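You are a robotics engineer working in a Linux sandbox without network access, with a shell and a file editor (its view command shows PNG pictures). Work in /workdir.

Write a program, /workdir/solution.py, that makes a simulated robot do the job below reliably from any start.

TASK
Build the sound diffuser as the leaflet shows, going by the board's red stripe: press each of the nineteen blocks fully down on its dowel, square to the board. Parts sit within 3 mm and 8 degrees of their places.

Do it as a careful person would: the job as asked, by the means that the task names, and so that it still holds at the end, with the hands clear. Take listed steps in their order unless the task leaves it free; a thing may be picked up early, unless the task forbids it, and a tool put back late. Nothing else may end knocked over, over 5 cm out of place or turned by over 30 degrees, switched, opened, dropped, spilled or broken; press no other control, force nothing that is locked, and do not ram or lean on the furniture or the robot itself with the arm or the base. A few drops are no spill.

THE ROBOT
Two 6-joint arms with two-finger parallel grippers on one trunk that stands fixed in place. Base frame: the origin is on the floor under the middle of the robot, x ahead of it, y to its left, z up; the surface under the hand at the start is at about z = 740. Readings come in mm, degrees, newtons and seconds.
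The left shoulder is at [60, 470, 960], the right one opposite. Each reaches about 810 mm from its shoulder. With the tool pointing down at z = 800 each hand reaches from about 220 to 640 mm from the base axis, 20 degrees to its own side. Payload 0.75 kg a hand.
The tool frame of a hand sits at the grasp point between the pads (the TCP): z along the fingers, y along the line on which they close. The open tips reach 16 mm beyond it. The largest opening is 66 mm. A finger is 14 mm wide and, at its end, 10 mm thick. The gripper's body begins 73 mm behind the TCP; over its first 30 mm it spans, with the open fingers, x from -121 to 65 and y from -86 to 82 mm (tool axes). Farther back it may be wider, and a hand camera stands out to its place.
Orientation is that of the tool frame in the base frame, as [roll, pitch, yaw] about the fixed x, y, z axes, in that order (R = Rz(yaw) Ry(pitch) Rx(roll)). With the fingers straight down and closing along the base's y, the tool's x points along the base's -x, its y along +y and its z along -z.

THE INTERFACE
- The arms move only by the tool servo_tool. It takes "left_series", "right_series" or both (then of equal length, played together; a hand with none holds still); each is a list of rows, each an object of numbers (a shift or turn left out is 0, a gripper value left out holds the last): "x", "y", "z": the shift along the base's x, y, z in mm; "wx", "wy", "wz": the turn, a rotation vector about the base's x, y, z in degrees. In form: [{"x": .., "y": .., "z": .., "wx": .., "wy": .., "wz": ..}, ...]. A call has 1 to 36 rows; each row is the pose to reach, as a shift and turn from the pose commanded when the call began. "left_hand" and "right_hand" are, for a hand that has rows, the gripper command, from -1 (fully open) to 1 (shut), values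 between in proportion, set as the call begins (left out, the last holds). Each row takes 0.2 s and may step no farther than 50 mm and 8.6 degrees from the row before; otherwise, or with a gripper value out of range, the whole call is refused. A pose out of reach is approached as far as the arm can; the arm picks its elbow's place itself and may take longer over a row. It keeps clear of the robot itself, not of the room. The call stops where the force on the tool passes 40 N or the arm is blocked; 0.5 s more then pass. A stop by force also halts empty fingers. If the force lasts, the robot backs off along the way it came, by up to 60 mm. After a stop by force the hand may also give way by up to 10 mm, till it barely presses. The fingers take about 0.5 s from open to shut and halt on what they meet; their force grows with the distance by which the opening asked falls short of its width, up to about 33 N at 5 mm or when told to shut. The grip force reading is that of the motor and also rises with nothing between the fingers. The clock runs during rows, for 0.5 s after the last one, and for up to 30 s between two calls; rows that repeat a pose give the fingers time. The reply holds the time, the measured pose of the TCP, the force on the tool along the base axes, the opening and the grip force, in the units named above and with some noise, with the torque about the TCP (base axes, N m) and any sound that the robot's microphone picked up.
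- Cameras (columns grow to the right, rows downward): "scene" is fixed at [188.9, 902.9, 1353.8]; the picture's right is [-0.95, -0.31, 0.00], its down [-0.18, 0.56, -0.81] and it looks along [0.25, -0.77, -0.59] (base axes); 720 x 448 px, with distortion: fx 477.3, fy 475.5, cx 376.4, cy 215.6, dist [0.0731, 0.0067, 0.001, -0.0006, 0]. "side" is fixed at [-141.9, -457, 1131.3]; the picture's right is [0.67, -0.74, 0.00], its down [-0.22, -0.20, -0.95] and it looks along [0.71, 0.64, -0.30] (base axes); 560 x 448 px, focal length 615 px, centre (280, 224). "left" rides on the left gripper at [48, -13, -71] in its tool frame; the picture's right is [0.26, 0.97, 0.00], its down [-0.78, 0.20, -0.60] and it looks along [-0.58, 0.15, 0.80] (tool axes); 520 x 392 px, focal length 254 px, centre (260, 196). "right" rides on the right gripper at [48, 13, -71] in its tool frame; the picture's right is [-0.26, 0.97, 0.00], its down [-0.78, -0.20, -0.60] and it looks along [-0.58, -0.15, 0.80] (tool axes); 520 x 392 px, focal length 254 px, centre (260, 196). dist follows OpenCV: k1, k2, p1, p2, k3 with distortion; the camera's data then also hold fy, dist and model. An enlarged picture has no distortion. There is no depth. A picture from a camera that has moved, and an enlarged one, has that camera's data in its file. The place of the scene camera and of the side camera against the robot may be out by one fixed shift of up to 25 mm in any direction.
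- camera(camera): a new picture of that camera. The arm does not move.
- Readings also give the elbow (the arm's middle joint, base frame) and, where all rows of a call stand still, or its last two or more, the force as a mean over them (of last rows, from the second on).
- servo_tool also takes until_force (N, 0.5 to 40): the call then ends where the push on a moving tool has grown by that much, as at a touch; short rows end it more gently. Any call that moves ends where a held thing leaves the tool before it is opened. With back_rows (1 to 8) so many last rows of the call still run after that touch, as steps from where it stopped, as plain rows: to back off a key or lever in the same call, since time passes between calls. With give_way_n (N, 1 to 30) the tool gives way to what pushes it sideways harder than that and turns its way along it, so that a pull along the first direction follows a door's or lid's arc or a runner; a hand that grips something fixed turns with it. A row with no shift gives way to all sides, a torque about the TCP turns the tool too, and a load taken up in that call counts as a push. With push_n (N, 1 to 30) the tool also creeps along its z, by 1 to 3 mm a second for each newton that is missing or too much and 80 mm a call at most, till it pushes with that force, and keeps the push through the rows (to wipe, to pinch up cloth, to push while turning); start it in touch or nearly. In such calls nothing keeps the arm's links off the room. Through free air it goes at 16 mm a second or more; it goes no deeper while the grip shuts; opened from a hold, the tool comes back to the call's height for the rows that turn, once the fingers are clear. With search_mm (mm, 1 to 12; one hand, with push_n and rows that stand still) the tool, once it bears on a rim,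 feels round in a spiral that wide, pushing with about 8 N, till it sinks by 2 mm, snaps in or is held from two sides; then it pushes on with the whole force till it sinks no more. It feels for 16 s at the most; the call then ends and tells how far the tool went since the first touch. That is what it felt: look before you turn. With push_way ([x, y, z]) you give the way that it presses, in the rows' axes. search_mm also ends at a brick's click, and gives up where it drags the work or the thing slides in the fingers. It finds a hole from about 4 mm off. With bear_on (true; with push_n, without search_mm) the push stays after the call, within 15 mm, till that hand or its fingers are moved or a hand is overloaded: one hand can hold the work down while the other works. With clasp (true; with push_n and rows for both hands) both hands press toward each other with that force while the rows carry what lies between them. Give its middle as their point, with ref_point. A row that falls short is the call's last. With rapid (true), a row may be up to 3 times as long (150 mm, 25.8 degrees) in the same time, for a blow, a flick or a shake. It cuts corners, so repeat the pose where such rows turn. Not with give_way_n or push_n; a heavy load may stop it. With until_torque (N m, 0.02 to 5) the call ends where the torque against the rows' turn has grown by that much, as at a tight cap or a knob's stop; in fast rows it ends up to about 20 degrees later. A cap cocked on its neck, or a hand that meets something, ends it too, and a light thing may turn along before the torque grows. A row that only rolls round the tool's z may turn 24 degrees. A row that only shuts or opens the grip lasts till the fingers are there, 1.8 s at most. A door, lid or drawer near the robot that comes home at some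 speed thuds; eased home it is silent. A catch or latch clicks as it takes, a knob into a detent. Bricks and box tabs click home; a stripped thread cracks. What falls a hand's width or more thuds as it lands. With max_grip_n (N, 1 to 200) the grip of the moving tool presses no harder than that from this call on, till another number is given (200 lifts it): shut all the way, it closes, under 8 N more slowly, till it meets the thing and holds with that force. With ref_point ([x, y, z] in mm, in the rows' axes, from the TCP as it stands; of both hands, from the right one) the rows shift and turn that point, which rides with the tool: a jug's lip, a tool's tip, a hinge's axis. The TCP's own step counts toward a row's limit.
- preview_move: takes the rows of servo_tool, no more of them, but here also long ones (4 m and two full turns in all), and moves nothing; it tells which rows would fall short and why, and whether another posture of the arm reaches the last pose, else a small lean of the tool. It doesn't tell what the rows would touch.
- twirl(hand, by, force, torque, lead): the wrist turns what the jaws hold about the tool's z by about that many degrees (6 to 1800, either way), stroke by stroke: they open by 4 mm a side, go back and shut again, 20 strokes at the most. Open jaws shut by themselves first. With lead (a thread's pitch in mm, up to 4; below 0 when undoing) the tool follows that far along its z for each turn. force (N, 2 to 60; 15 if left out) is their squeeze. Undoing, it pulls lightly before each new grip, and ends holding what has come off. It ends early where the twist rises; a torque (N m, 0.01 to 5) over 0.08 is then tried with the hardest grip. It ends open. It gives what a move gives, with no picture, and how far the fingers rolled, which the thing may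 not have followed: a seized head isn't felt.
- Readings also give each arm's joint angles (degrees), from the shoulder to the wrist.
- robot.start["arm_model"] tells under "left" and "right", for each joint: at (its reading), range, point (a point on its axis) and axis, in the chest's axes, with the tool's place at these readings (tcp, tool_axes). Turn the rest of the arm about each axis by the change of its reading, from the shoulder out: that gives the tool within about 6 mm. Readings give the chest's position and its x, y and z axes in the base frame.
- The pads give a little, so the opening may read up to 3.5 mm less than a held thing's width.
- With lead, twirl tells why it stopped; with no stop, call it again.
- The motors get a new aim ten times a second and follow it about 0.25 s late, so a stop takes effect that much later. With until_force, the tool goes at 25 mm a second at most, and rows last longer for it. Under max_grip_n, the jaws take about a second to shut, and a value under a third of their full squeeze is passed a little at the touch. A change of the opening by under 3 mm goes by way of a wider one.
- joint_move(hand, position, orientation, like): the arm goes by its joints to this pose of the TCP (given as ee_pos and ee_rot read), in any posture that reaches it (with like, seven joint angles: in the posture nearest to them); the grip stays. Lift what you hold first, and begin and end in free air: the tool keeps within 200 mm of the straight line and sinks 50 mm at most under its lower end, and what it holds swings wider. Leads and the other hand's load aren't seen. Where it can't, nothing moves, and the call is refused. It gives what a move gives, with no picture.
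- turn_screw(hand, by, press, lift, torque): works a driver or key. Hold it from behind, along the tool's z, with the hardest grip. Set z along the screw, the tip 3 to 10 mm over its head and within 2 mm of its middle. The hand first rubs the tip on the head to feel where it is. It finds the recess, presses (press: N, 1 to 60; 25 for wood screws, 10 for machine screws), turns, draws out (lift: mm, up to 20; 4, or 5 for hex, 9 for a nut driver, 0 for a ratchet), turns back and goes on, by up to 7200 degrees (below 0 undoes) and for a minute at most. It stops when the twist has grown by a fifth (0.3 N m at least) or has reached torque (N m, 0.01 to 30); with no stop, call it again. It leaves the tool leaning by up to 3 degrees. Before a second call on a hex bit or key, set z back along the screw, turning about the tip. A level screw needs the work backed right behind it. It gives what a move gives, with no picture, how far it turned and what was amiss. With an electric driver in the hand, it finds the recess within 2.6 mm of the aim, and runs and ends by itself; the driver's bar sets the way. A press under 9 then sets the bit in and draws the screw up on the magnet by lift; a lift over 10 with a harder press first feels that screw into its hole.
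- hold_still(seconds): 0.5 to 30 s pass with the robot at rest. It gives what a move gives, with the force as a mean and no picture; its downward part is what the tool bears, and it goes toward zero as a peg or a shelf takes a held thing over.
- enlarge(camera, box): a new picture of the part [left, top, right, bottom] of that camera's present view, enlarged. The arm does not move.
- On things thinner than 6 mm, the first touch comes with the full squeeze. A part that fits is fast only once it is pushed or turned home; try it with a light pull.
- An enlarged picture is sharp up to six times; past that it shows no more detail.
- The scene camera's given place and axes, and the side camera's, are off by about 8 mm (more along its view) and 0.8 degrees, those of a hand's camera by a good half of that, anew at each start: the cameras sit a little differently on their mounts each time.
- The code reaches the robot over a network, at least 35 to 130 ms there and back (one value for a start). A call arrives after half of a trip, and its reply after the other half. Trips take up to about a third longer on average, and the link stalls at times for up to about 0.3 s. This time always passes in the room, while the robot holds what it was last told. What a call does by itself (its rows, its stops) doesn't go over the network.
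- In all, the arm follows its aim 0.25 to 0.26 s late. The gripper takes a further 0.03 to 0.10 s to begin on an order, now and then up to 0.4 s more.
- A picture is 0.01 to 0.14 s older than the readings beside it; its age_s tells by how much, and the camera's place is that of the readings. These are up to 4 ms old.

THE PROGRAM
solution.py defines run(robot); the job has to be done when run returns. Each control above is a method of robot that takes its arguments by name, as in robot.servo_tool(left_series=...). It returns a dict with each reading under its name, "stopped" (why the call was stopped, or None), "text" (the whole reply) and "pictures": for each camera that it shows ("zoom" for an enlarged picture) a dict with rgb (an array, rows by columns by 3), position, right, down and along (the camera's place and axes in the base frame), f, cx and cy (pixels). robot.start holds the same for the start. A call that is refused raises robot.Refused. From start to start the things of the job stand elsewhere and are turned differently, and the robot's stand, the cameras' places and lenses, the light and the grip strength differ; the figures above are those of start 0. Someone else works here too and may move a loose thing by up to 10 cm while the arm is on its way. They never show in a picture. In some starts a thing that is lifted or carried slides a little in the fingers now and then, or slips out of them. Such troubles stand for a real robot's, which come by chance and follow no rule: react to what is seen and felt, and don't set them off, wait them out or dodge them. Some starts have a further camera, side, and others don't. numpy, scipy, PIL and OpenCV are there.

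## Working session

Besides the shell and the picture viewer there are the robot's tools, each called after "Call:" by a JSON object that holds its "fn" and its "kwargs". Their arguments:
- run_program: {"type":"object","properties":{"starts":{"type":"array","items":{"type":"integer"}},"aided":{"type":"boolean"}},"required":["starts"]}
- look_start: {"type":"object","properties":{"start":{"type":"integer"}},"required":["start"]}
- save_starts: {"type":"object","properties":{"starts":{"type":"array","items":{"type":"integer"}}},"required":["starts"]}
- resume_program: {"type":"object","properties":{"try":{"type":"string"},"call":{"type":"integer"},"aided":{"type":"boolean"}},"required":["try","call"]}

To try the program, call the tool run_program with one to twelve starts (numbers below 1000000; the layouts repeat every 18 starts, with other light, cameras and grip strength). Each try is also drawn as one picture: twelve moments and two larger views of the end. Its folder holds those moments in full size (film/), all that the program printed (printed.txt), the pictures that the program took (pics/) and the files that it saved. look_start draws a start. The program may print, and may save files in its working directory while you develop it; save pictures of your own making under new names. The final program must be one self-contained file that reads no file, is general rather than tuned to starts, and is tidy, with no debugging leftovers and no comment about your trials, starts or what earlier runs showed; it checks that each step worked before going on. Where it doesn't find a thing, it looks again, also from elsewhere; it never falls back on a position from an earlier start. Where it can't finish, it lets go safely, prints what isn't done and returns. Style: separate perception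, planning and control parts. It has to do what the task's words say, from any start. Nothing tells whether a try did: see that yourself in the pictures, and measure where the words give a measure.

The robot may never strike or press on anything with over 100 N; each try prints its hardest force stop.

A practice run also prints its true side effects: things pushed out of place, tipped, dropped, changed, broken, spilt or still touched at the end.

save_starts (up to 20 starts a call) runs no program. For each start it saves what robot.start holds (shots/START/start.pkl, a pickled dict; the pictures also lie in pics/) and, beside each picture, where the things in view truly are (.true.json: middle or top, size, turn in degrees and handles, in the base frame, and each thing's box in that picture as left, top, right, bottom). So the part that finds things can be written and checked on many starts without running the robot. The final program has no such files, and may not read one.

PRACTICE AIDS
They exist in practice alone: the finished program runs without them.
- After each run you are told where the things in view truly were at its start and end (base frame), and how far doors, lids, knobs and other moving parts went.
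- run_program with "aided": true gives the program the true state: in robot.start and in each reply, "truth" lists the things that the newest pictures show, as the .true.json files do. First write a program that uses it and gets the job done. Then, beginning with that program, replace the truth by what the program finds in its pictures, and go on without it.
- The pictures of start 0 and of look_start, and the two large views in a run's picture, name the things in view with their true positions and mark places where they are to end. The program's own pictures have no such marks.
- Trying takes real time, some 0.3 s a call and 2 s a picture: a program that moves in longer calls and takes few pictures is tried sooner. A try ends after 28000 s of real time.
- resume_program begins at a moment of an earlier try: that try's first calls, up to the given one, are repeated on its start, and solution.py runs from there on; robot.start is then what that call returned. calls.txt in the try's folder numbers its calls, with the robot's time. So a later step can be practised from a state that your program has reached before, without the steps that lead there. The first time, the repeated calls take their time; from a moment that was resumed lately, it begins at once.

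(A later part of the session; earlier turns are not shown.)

```bash
cd /workdir && ls -la . src dev && cat src/a_head.py src/b_shapes.py
```

```text
.:
total 84
drwxr-xr-x  9 agent agent  4096 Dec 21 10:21 .
drwxr-xr-x 22 root  root   4096 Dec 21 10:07 ..
drwxr-xr-x  2 agent agent  4096 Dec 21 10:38 dev
drwxr-xr-x  2 agent agent  4096 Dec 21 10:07 pics
drwxr-xr-x 12 agent agent  4096 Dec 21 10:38 runs
drwxr-xr-x 20 agent agent  4096 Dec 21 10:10 shots
-rw-r--r--  1 agent agent 42706 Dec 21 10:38 solution.py
drwxr-xr-x  2 agent agent  4096 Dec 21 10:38 src
drwxr-xr-x  3 agent agent  4096 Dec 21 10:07 start0
-rw-r--r--  1 agent agent   413 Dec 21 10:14 tile.py
drwxr-xr-x  2 agent agent  4096 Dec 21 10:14 v

dev:
total 588
drwxr-xr-x 2 agent agent   4096 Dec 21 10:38 .
drwxr-xr-x 9 agent agent   4096 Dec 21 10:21 ..
-rw-r--r-- 1 agent agent   2726 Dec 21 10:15 e1.py
-rw-r--r-- 1 agent agent   1493 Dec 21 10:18 e2.py
-rw-r--r-- 1 agent agent   1964 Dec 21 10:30 e3.py
-rw-r--r-- 1 agent agent   4582 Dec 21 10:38 e4.py
-rw-r--r-- 1 agent agent 512190 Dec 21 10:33 err.pkl
-rw-r--r-- 1 agent agent   1423 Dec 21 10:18 h1.py
-rw-r--r-- 1 agent agent   1281 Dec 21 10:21 kin_check.py
-rw-r--r-- 1 agent agent   1799 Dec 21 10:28 lib.py
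-rw-r--r-- 1 agent agent   4079 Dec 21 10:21 meas_board.py
-rw-r--r-- 1 agent agent   4341 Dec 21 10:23 meas_finger.py
-rw-r--r-- 1 agent agent    371 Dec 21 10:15 rec.py
-rw-r--r-- 1 agent agent  11905 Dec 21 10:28 startposes.pkl
-rw-r--r-- 1 agent agent    842 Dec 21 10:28 t1.py
-rw-r--r-- 1 agent agent   1221 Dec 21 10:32 t2.py
-rw-r--r-- 1 agent agent   2206 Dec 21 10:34 t3.py
-rw-r--r-- 1 agent agent   1031 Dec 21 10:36 t4.py

src:
total 52
drwxr-xr-x 2 agent agent  4096 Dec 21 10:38 .
drwxr-xr-x 9 agent agent  4096 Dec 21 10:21 ..
-rw-r--r-- 1 agent agent  3662 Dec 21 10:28 a_head.py
-rw-r--r-- 1 agent agent  6591 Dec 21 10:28 b_shapes.py
-rw-r--r-- 1 agent agent 15036 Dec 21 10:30 c_percept.py
-rw-r--r-- 1 agent agent  2528 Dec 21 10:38 d_calib.py
-rw-r--r-- 1 agent agent  3158 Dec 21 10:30 e_kin.py
-rw-r--r-- 1 agent agent  6778 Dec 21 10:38 h_control.py
"""Builds the sound diffuser: nineteen blocks pressed onto the dowels of a board.

The parts of this file, in order: geometry, the kit and the hand as shapes,
perception, planning, control, and the job itself.
Lengths are in mm; angles are in radians unless a name or a comment says degrees.
"""
import itertools
from dataclasses import dataclass
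from functools import lru_cache

import cv2
import numpy as np
from scipy.spatial.transform import Rotation

DEG = np.pi / 180


# ======================================================================================
# Geometry: poses are 4 x 4 matrices; a twist is a shift and a rotation vector
# ======================================================================================

def pose_of(rotation=None, position=None):
    pose = np.eye(4)
    if rotation is not None:
        pose[:3, :3] = rotation
    if position is not None:
        pose[:3, 3] = position
    return pose


def rotation_of(vector):
    return cv2.Rodrigues(np.asarray(vector, float))[0]


def vector_of(rotation):
    return Rotation.from_matrix(rotation).as_rotvec()


def turned(x=0.0, y=0.0, z=0.0):
    return pose_of(rotation_of([x, y, z]))


def shifted(x=0.0, y=0.0, z=0.0):
    return pose_of(position=[x, y, z])


def inverse(pose):
    return pose_of(pose[:3, :3].T, -pose[:3, :3].T @ pose[:3, 3])


def carry(pose, points):
    return np.asarray(points, float) @ pose[:3, :3].T + pose[:3, 3]


def nudged(pose, twist):
    """The pose shifted along the outer axes and turned about its own origin."""
    return pose_of(rotation_of(twist[3:]) @ pose[:3, :3], pose[:3, 3] + twist[:3])


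def twist_between(start, end):
    return np.r_[end[:3, 3] - start[:3, 3], vector_of(end[:3, :3] @ start[:3, :3].T)]


def yaw_of(pose):
    return np.arctan2(pose[1, 0], pose[0, 0])


def wrapped(angle, period=2 * np.pi):
    return (angle + period / 2) % period - period / 2


def unit(vectors):
    return vectors / np.maximum(np.linalg.norm(vectors, axis=-1, keepdims=True), 1e-9)


def spread(shift=0.0, lift=0.0, tilt=0.0, yaw=0.0):
    """Standard deviations of a pose: sideways, up, tilt (degrees) and yaw (degrees)."""
    return np.maximum([shift, shift, lift, tilt * DEG, tilt * DEG, yaw * DEG],
                      [1e-3, 1e-3, 1e-3, 1e-5, 1e-5, 1e-5])


CORNER_SIGNS = np.array(list(itertools.product((-1, 1), repeat=3)), float)


def box_corners(low, high):
    low, high = np.asarray(low, float), np.asarray(high, float)
    return (low + high) / 2 + CORNER_SIGNS * (high - low) / 2


def planes_of(corners):
    """The six faces (outward normal, offset) of a solid with corners ordered as a box's."""
    planes = []
    for axis, side in itertools.product(range(3), (-1, 1)):
        face = corners[CORNER_SIGNS[:, axis] == side]
        normal = unit(np.cross(face[3] - face[0], face[2] - face[1]))
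        normal *= np.sign(normal @ (face.mean(0) - corners.mean(0)))
        planes.append(np.r_[normal, (face @ normal).max()])
    return np.array(planes)


def carry_planes(pose, planes):
    normals = planes[..., :3] @ pose[:3, :3].T
    return np.concatenate([normals, (planes[..., 3] + normals @ pose[:3, 3])[..., None]], -1)


def blocked(eye, points, solids, margin):
    """For each point and each convex solid: does the solid stand in the line of sight?"""
    room = solids[..., 3] + margin - solids[..., :3] @ eye
    rate = np.einsum("nk,mfk->nmf", points - eye, solids[..., :3])
    share = room / np.where(np.abs(rate) < 1e-9, 1e-9, rate)
    enter = np.where(rate < 0, share, 0.0).max(-1)
    leave = np.where(rate >= 0, share, 1.0).min(-1)
    return np.maximum(enter, 0.0) < np.minimum(leave, 1.0)


# ======================================================================================
# Shapes of the kit and of the hand
# ======================================================================================

TABLE_Z = 740.0
SIDE = 34.0
HEIGHTS = {"white": 25.0, "yellow": 50.0, "blue": 75.0, "black": 100.0}   # the leaflet's order
COUNTS = {"white": 5, "yellow": 5, "blue": 5, "black": 4}
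BOARD_HALF = np.array([100.0, 104.0])     # the stripe lies along the board's -y edge
BOARD_TOP = 18.0
STRIPE_LOW, STRIPE_HIGH = np.array([-60.0, -101.5]), np.array([60.0, -91.5])
PITCH, GRID_Y = 36.0, 4.0
DOWEL_RADIUS, DOWEL_TOP, DOWEL_RIM = 4.0, 31.0, 30.5
TIP_Z = 16.0
FULL_OPENING = 66.0


def cell_centre(cell):
    """A cell is (column, row), both from -2 to 2; row -2 lies at the stripe."""
    return np.array([cell[0] * PITCH, cell[1] * PITCH + GRID_Y])


@dataclass
class Shape:
    """Points on a thing's edges, and the convex solids that it is made of."""
    points: np.ndarray      # N x 3
    tangents: np.ndarray    # N x 3
    normals: np.ndarray     # N x 2 x 3: the two faces that meet there
    spans: np.ndarray       # N x 2 x 3: the way across each of these faces
    solids: np.ndarray      # M x 6 x 4
    owner: np.ndarray       # N: the solid that each point lies on

    @staticmethod
    def join(parts):
        first = np.cumsum([0] + [len(part.solids) for part in parts])
        fields = ("points", "tangents", "normals", "spans", "solids")
        return Shape(*[np.concatenate([getattr(p, f) for p in parts]) for f in fields],
                     np.concatenate([p.owner + n for p, n in zip(parts, first)]))


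def box_shape(low, high, spacing):
    low, high = np.asarray(low, float), np.asarray(high, float)
    size, axes, rows = high - low, np.eye(3), []
    for along, a, b in ((0, 1, 2), (1, 2, 0), (2, 0, 1)):
        count = max(2, int(round(size[along] / spacing)))
        for sa, sb, k in itertools.product((-1, 1), (-1, 1), range(count)):
            step = (k + 1) / (count + 1) - 0.5
            point = (low + high) / 2 + size * (axes[along] * step + (axes[a] * sa + axes[b] * sb) / 2)
            rows.append((point, axes[along], [axes[a] * sa, axes[b] * sb],
                         [-axes[b] * sb * size, -axes[a] * sa * size]))
    return Shape(*map(np.array, zip(*rows)), planes_of(box_corners(low, high))[None],
                 np.zeros(len(rows), int))


def mark_shape(points, tangents, solid):
    """An outline drawn on the top of a solid."""
    count = len(points)
    return Shape(np.array(points, float), np.array(tangents, float),
                 np.tile([0.0, 0.0, 1.0], (count, 2, 1)), np.zeros((count, 2, 3)),
                 planes_of(solid)[None], np.zeros(count, int))


def dowel_shape(cell):
    x, y = cell_centre(cell)
    angles = np.arange(10) * np.pi / 5
    c, s = np.cos(angles), np.sin(angles)
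    r = DOWEL_RADIUS - 0.2
    return mark_shape(np.c_[x + r * c, y + r * s, np.full(10, DOWEL_RIM)], np.c_[-s, c, 0 * c],
                      box_corners([x - r, y - r, BOARD_TOP], [x + r, y + r, DOWEL_TOP]))


@lru_cache(maxsize=None)
def board_shape(cells=()):
    """The board with its stripe and with bare dowels in the given cells."""
    slab = box_shape([*-BOARD_HALF, 0], [*BOARD_HALF, BOARD_TOP], 6.0)
    xs = np.linspace(STRIPE_LOW[0] + 4, STRIPE_HIGH[0] - 4, 14)
    ys = np.linspace(STRIPE_LOW[1] + 3, STRIPE_HIGH[1] - 3, 3)
    rim = [(x, STRIPE_HIGH[1], BOARD_TOP) for x in xs]
    ends = [(x, y, BOARD_TOP) for x in (STRIPE_LOW[0], STRIPE_HIGH[0]) for y in ys]
    stripe = mark_shape(rim + ends, [(1, 0, 0)] * len(rim) + [(0, 1, 0)] * len(ends),
                        box_corners([*-BOARD_HALF, 0], [*BOARD_HALF, BOARD_TOP]))
    stripe.solids = stripe.solids[:0]
    stripe.owner = stripe.owner - 1
    return Shape.join([slab, stripe] + [dowel_shape(cell) for cell in cells])


def block_half(colour):
    return np.array([SIDE, SIDE, HEIGHTS[colour]]) / 2


@lru_cache(maxsize=None)
def block_shape(colour):
    """A block about its middle, with the hole facing -z."""
    return box_shape(-block_half(colour), block_half(colour), 3.8)


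def blade_section(depth):
    """A finger's half width and its inner and outer face, that far behind the tip."""
    return 5.06 + 0.25 * depth, 0.48 + 0.05 * depth, 1.97 + 0.31 * depth


def finger_corners(opening, side, start, end, pad=0.0):
    """The piece of a finger between two depths behind its tip, in the tool frame."""
    corners = []
    for sx, sy, sz in CORNER_SIGNS:
        depth = start if sz > 0 else end
        half, inner, outer = blade_section(depth)
        corners.append([sx * (half + pad), side * (opening / 2 + (outer + pad if sy > 0 else inner)),
                        TIP_Z - depth])
    return np.array(corners)


def finger_solids(opening):
    """What the fingers hide from the hand's camera, in the tool frame."""
    pieces = []
    for side in (-1, 1):
        pieces.append(finger_corners(opening, side, 0.0, 85.0))
        inner = opening / 2 + 2.0
        root = box_corners([-27, inner, -80], [27, inner + 25, -42]) * [1, side, 1]
        pieces.append(root)
    return np.array([planes_of(piece) for piece in pieces])


def finger_outline(opening):
    """The fingers' outline as their camera sees it: points, tangents and the way inward."""
    rows = []
    for side in (-1, 1):
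        def far(depth):
            half, inner, _ = blade_section(depth)
            return np.array([-half, side * (opening / 2 + inner), TIP_Z - depth])

        def near(depth):
            half, _, outer = blade_section(depth)
            return np.array([half, side * (opening / 2 + outer), TIP_Z - depth])

        for depth in np.arange(1.5, 36.0):
            rows.append((far(depth), unit(far(1) - far(0)), (1, 0, 0)))
            rows.append((near(depth), unit(near(1) - near(0)), (-1, 0, 0)))
        for share in np.linspace(-0.7, 0.7, 8):
            rows.append((far(0) * [share, 1, 1], (1, 0, 0), (0, 0, -1)))
    return [np.array(column, float) for column in zip(*rows)]


class Thing:
    """A rigid thing. Its pose is given in its parent's frame, or else in the map's."""

    def __init__(self, shape, pose, sigma, colour=None, parent=None):
        self.shape, self.pose, self.sigma = shape, pose, sigma
        self.colour, self.parent = colour, parent

    @property
    def placed(self):
        """The pose in the map."""
        return self.pose if self.parent is None else self.parent.pose @ self.pose

    @property
    def solids(self):
        return carry_planes(self.placed, self.shape.solids)
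```

```bash
cd /workdir && cat src/c_percept.py src/d_calib.py
```

```text
# ======================================================================================
# Perception
# ======================================================================================

EDGE_CONTRAST = 0.06
EDGE_BINS = 12
NO_SOLIDS = np.zeros((0, 6, 4))


def sample(image, pixels, method=cv2.INTER_LINEAR):
    """The image's values at an array of (column, row) places; zero outside."""
    flat = np.clip(pixels, -1e4, 1e4).reshape(-1, 2).astype(np.float32)
    width = 1024
    grid = np.zeros((len(flat) // width + 1, width, 2), np.float32)
    grid.reshape(-1, 2)[:len(flat)] = flat
    values = cv2.remap(image, grid, None, method)
    return values.reshape(-1, *image.shape[2:])[:len(flat)].reshape(*pixels.shape[:-1], *image.shape[2:])


def saturated(contrast):
    contrast = np.maximum(contrast, 0)
    return contrast ** 2 / (contrast ** 2 + EDGE_CONTRAST ** 2)


class View:
    """A picture, with its camera's pose as reported and as now believed."""

    def __init__(self, picture):
        self.rgb = picture["rgb"][..., :3].astype(np.float32)
        self.f = picture["f"]
        self.centre = np.array([picture["cx"], picture["cy"]]) - 0.5
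        self.size = np.array(self.rgb.shape[1::-1])
        axes = np.c_[picture["right"], picture["down"], picture["along"]]
        self.reported = pose_of(Rotation.from_matrix(axes).as_matrix(), picture["position"])
        self.pose = self.reported
        self.riders = NO_SOLIDS      # solids that ride with the camera, in its own frame
        smooth = cv2.GaussianBlur(self.rgb, (0, 0), 0.7)
        self.slopes = [cv2.Scharr(smooth, cv2.CV_32F, 1 - k, k) / 32 for k in (0, 1)]
        self.level = cv2.GaussianBlur(self.rgb.max(2), (0, 0), 4.0) + 25
        self._edge_maps = {}
        self._rider_mask = None

    @property
    def eye(self):
        return self.pose[:3, 3]

    def project(self, points):
        local = (points - self.eye) @ self.pose[:3, :3]
        return local[..., :2] / np.maximum(local[..., 2:], 1.0) * self.f + self.centre

    def on_level(self, pixels, height):
        """Where the rays through the pixels meet a level plane."""
        rays = np.c_[(pixels - self.centre) / self.f, np.ones(len(pixels))] @ self.pose[:3, :3].T
        return self.eye + rays * ((height - self.eye[2]) / np.minimum(rays[:, 2], -1e-3))[:, None]

    def inside(self, pixels, border=3):
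        return ((pixels > border) & (pixels < self.size - 1 - border)).all(-1)

    def across(self, points, tangents):
        """The pixels of edge points, and the unit steps across the edges there."""
        pixels = self.project(points)
        along = unit(self.project(points + 0.1 * tangents) - pixels)
        return pixels, along[..., ::-1] * [1, -1]

    def rider_mask(self):
        """The pixels that the fingers and their load cover."""
        if self._rider_mask is None:
            grid = np.stack(np.meshgrid(*[np.arange(0, n, 4) + 1.5 for n in self.size]), -1)
            rays = np.c_[(grid.reshape(-1, 2) - self.centre) / self.f, np.ones(grid.size // 2)] * 400
            covered = blocked(np.zeros(3), rays, self.riders, 1.0).any(1).reshape(grid.shape[:2])
            self._rider_mask = cv2.resize(covered.astype(np.float32), tuple(map(int, self.size)))
        return self._rider_mask

    def edge_maps(self, blur):
        """For each direction, how strong an edge lies at or near each pixel."""
        if blur not in self._edge_maps:
            dx, dy = self.slopes
            xx, xy, yy = [(a * b).sum(2) for a, b in ((dx, dx), (dx, dy), (dy, dy))]
            disc = cv2.getStructuringElement(cv2.MORPH_ELLIPSE, (2 * blur + 1,) * 2)
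            maps = []
            for angle in np.arange(EDGE_BINS) * np.pi / EDGE_BINS:
                c, s = float(np.cos(angle)), float(np.sin(angle))
                normal = np.maximum(c * c * xx + 2 * c * s * xy + s * s * yy, 0)
                other = np.maximum(xx + yy - normal, 0)
                strength = saturated((np.sqrt(normal) - 1.5 * np.sqrt(other)) / self.level)
                maps.append(cv2.GaussianBlur(cv2.dilate(strength, disc), (0, 0), 0.6 * blur))
            self._edge_maps[blur] = np.array(maps)
        return self._edge_maps[blur]

    def edge_strength(self, pixels, normals, blur):
        bins = np.round(np.arctan2(normals[..., 1], normals[..., 0]) / np.pi * EDGE_BINS).astype(int)
        at = np.clip(np.round(pixels), 0, self.size - 1).astype(int)
        return self.edge_maps(blur)[bins % EDGE_BINS, at[..., 1], at[..., 0]]

    def edge_peaks(self, pixels, normals, reach):
        """Along each normal: the offsets of the picture's edges, and their strengths."""
        steps = np.arange(-reach - 0.5, reach + 0.6, 0.5)
        line = pixels[:, None] + normals[:, None] * steps[None, :, None]
        dx, dy = [sample(slope, line, cv2.INTER_CUBIC) for slope in self.slopes]
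        nx, ny = normals[:, 0, None, None], normals[:, 1, None, None]
        slope = np.linalg.norm(dx * nx + dy * ny, axis=2)
        skew = np.linalg.norm(dy * nx - dx * ny, axis=2)
        before, here, after = slope[:, :-2], slope[:, 1:-1], slope[:, 2:]
        peak = (here >= before) & (here > after)
        fine = (after - before) / np.maximum(2 * (2 * here - before - after), 1e-6)
        contrast = (here - 1.5 * skew[:, 1:-1]) / sample(self.level, line[:, 1:-1]).clip(25)
        return steps[1:-1] + 0.5 * np.clip(fine, -1, 1), np.where(peak, contrast, 0.0)


@dataclass
class Edges:
    """The edge points of some things that a view should show."""
    thing: np.ndarray       # for each point, the index of its thing
    local: np.ndarray
    tangents: np.ndarray

    def in_map(self, things):
        poses = np.array([thing.placed for thing in things])[self.thing]
        turn = poses[:, :3, :3]
        return (np.einsum("nij,nj->ni", turn, self.local) + poses[:, :3, 3],
                np.einsum("nij,nj->ni", turn, self.tangents))


def facing_edges(view, thing):
    """Which of a thing's edge points face the camera and stand clear of its other edges."""
    shape, pose = thing.shape, thing.placed
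    facing = np.einsum("nfk,nk->nf", shape.normals, carry(inverse(pose), view.eye) - shape.points) > 0
    points = carry(pose, shape.points)
    pixels, normals = view.across(points, shape.tangents @ pose[:3, :3].T)
    opposite = view.project(points[:, None] + shape.spans @ pose[:3, :3].T)
    narrow = np.abs(np.einsum("nfk,nk->nf", opposite - pixels[:, None], normals)) < 3.0
    crowded = (narrow & shape.spans.any(2)).any(1) & facing.all(1)
    return facing.any(1) & ~crowded & view.inside(pixels)


def visible_edges(view, things, others=(), margin=0.6):
    solids = [thing.solids for thing in (*things, *others)] + [carry_planes(view.pose, view.riders)]
    first = np.cumsum([0] + [len(group) for group in solids])
    solids = np.concatenate(solids)
    index, local, tangents = [], [], []
    for k, thing in enumerate(things):
        chosen = np.flatnonzero(facing_edges(view, thing))
        points = carry(thing.placed, thing.shape.points[chosen])
        near = points + 2.5 * unit(view.eye - points)
        hidden = blocked(view.eye, near, solids, margin)
        hidden[np.arange(len(chosen)), first[k] + thing.shape.owner[chosen]] = False
        chosen = chosen[~hidden.any(1)]
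        index.append(np.full(len(chosen), k))
        local.append(thing.shape.points[chosen])
        tangents.append(thing.shape.tangents[chosen])
    return Edges(*map(np.concatenate, (index, local, tangents)))


def pixel_gradients(view, points, normals):
    """How far each pixel moves along its normal as its point moves in the map."""
    local = (points - view.eye) @ view.pose[:3, :3]
    depth = np.maximum(local[:, 2:], 1.0)
    inward = -(normals * local[:, :2]).sum(1, keepdims=True) / depth
    return (np.c_[normals, inward] * view.f / depth) @ view.pose[:3, :3].T


def twist_columns(gradients, points, origin):
    return np.c_[gradients, np.cross(points - origin, gradients)]


@dataclass
class Fit:
    """How well a fit came out: per thing the edge points sought and the share found."""
    sought: np.ndarray
    found: np.ndarray
    covariance: np.ndarray      # of the camera's twist, then of each thing's

    def share(self, k=slice(None)):
        return float(np.sum(self.found[k]) / max(np.sum(self.sought[k]), 1))

    def sigma(self, k):
        """Standard deviations of thing k, or of the camera for k = -1."""
        return np.sqrt(np.diag(self.covariance))[6 * k + 6:6 * k + 12]


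def refine(view, things, camera_sigma, others=(), reaches=(6, 3, 2), anchor=None):
    """Moves the camera and the things, each within its spread, till their edges match."""
    priors = [view.pose if anchor is None else anchor] + [thing.pose for thing in things]
    firmness = 1 / np.concatenate([camera_sigma] + [thing.sigma for thing in things])
    for reach in reaches:
        edges = visible_edges(view, things, others)
        points, tangents = edges.in_map(things)
        start, normals = view.across(points, tangents)
        offsets, contrasts = view.edge_peaks(start, normals, reach)
        appeal = saturated(contrasts) * np.sqrt(np.clip(contrasts, 0, 0.25))
        rows = np.arange(len(points))
        for width in np.geomspace(reach * 0.7, max(reach * 0.3, 0.7), 4):
            points, _ = edges.in_map(things)
            gaps = offsets - ((view.project(points) - start) * normals).sum(1)[:, None]
            best = (appeal * np.exp(-0.5 * (gaps / width) ** 2)).argmax(1)
            gap, strength = gaps[rows, best], saturated(contrasts[rows, best])
            weight = np.sqrt(strength) / (1 + (gap / width) ** 2) / (0.7 * width)
            matrix = edge_jacobian(view, things, edges, points, normals) * weight[:, None]
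            poses = [view.pose] + [thing.pose for thing in things]
            pull = np.concatenate([twist_between(now, prior) for now, prior in zip(poses, priors)])
            normal = matrix.T @ matrix + np.diag(firmness ** 2)
            step = np.linalg.solve(normal, matrix.T @ (gap * weight) + pull * firmness ** 2)
            view.pose = nudged(view.pose, step[:6])
            for thing, twist in zip(things, step[6:].reshape(-1, 6)):
                thing.pose = nudged(thing.pose, twist)
    hit = (np.abs(gap) < 1.0) * np.minimum(2 * strength, 1)
    return Fit(np.bincount(edges.thing, minlength=len(things)),
               np.bincount(edges.thing, hit, minlength=len(things)), np.linalg.inv(normal))


def edge_jacobian(view, things, edges, points, normals):
    gradients = pixel_gradients(view, points, normals)
    matrix = np.zeros((len(points), 6 + 6 * len(things)))
    matrix[:, :6] = -twist_columns(gradients, points, view.eye)
    for k, thing in enumerate(things):
        mine = edges.thing == k
        columns = twist_columns(gradients[mine], points[mine], thing.placed[:3, 3])
        if thing.parent is not None:
            columns = columns @ np.kron(np.eye(2), thing.parent.pose[:3, :3])
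            if thing.parent in things:
                p = things.index(thing.parent)
                matrix[mine, 6 * p + 6:6 * p + 12] = twist_columns(
                    gradients[mine], points[mine], thing.parent.pose[:3, 3])
        matrix[mine, 6 * k + 6:6 * k + 12] = columns
    return matrix


def best_shift(view, things, reach, blur, others=()):
    """The shift in pixels that lays the things best on the picture's edges, and its score."""
    edges = visible_edges(view, things, others)
    if len(edges.thing) == 0:
        return np.zeros(2), 0.0
    pixels, normals = view.across(*edges.in_map(things))
    thinning = len(pixels) // 400 + 1
    pixels, normals = pixels[::thinning], normals[::thinning]
    steps = np.arange(-(reach // blur), reach // blur + 1) * blur
    shifts = np.stack(np.meshgrid(steps, steps), -1).reshape(-1, 2)
    scores = view.edge_strength(pixels + shifts[:, None], normals, blur).mean(1)
    scores *= 1 - 0.1 * (shifts ** 2).sum(1) / reach ** 2
    return shifts[scores.argmax()], scores.max()


def aim_camera(view, things, doubt, others=()):
    """Turns the believed camera, by up to so many degrees, till the known things match."""
    start, tries = view.pose, []
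    blur = 2 if doubt < 4 else 3
    for roll in np.arange(-(doubt // 2), doubt // 2 + 1) * 1.5 * DEG:
        view.pose = start @ turned(z=roll)
        shift, score = best_shift(view, things, int(doubt * DEG * view.f), blur, others)
        tries.append((score - 0.1 * abs(roll), view.pose @ turned(x=shift[1] / view.f, y=-shift[0] / view.f)))
    view.pose = max(tries, key=lambda entry: entry[0])[1]


def search_on_level(view, shape, lie, places, yaws, blur):
    """Edge scores (places x yaws) of a shape that lies as given and is turned and shifted."""
    thinning = len(shape.points) // 90 + 1
    scores = np.zeros((len(places), len(yaws)))
    cover = view.rider_mask()
    for k, yaw in enumerate(yaws):
        pose = turned(z=yaw) @ lie
        points = places[:, None] + carry(pose, shape.points[::thinning])
        faces = shape.normals[::thinning] @ pose[:3, :3].T
        facing = (np.einsum("nfk,cnk->cnf", faces, view.eye - points) > 0).any(2)
        pixels, normals = view.across(points, shape.tangents[::thinning] @ pose[:3, :3].T)
        seen = facing & view.inside(pixels) & (sample(cover, pixels) < 0.5)
        total = (view.edge_strength(pixels, normals, blur) * seen).sum(1)
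        scores[:, k] = total / np.maximum(seen.sum(1), 0.7 * facing.sum(1))
    return scores


def calibrate_mount(view, nominal, opening):
    """The camera's true pose in the tool frame, from the outline of the fingers."""
    points, tangents, inward = finger_outline(opening)
    brightness = cv2.GaussianBlur(np.clip(view.rgb.max(2), 30, 110), (0, 0), 1.5)
    believed, view.pose = view.pose, nominal
    steps = np.arange(-15, 15.1, 1.5)
    shifts = np.array([s for s in itertools.product(steps, repeat=3) if np.linalg.norm(s) < 17])
    outer, inner = [sample(brightness, view.project(points + way * inward - shifts[:, None]))
                    for way in (-1.5, 1.5)]
    view.pose = nudged(nominal, np.r_[shifts[(outer - inner).mean(1).argmax()], 0, 0, 0])
    firmness = 1 / spread(5, 5, 0.4, 0.4)
    for reach in (6, 4, 3, 2, 2):
        pixels, normals = view.across(points, tangents)
        offsets, contrasts = view.edge_peaks(pixels, normals, reach)
        best = contrasts.argmax(1)
        gap, contrast = offsets[np.arange(len(best)), best], contrasts.max(1)
        weight = (contrast > 0.12) * view.inside(pixels) / (1 + (3 * gap / reach) ** 2) / (0.4 * reach)
        matrix = -twist_columns(pixel_gradients(view, points, normals), points, view.eye) * weight[:, None]
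        pull = twist_between(view.pose, nominal) * firmness ** 2
        step = np.linalg.solve(matrix.T @ matrix + np.diag(firmness ** 2), matrix.T @ (gap * weight) + pull)
        view.pose = nudged(view.pose, step)
    mount, view.pose = view.pose, believed
    return mount, float(((contrast > 0.12) & (np.abs(gap) < 1.2)).mean())


class Calibration:
    """Learns from the pictures where a tool truly is for given joint readings.

    The unknowns are the zero of each joint, the tool's offset and the shoulder's offset.
    """

    SCATTER = spread(0.5, 0.5, 0.13, 0.13)

    def __init__(self, chain):
        self.chain = chain
        self.errors = np.zeros(18)
        self.covariance = np.diag(np.r_[np.array([1, 1, 1, 2.5, 2.5, 4]) * DEG,
                                        spread(4, 4, 0.6, 0.6), spread(8, 5, 0.5, 1)] ** 2)
        self.rest = np.zeros(6)     # what the last picture showed beyond that

    def _ends(self, errors):
        shoulder = shifted(*self.chain.shoulder)
        return nudged(shoulder, errors[12:]) @ inverse(shoulder), nudged(np.eye(4), errors[6:12])

    def _model(self, joints, errors):
        base, tool = self._ends(errors)
        return base @ self.chain.forward(joints + errors[:6]) @ tool

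    def _slopes(self, joints, point):
        here = self._model(joints, self.errors) @ point
        return np.array([twist_between(here, self._model(joints, self.errors + step) @ point) / 1e-4
                         for step in np.eye(18) * 1e-4]).T

    def tool(self, joints):
        return nudged(self._model(joints, self.errors), self.rest)

    def reading_for(self, tool):
        """The joint readings at which the tool truly has this pose."""
        base, offset = self._ends(self.errors)
        return self.chain.joints(inverse(base) @ nudged(tool, -self.rest) @ inverse(offset)) - self.errors[:6]

    def doubt(self, joints, mount):
        """Standard deviations of the camera's pose."""
        slopes = self._slopes(joints, mount)
        return np.sqrt(np.diag(slopes @ self.covariance @ slopes.T) + 2 * self.SCATTER ** 2)

    def learn(self, joints, mount, camera, covariance):
        before = self.errors
        for _ in range(2):
            slopes = self._slopes(joints, mount)
            miss = twist_between(self._model(joints, self.errors) @ mount, camera)
            noise = covariance + np.diag(self.SCATTER ** 2)
            gain = self.covariance @ slopes.T @ np.linalg.inv(slopes @ self.covariance @ slopes.T + noise)
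            self.errors = before + gain @ (miss + slopes @ (self.errors - before))
        self.covariance = self.covariance - gain @ slopes @ self.covariance
        self.covariance += np.diag(np.r_[np.full(6, 0.01 * DEG), np.zeros(6), spread(0.15, 0.03)] ** 2)
        self.rest = twist_between(self._model(joints, self.errors), camera @ inverse(mount))
```

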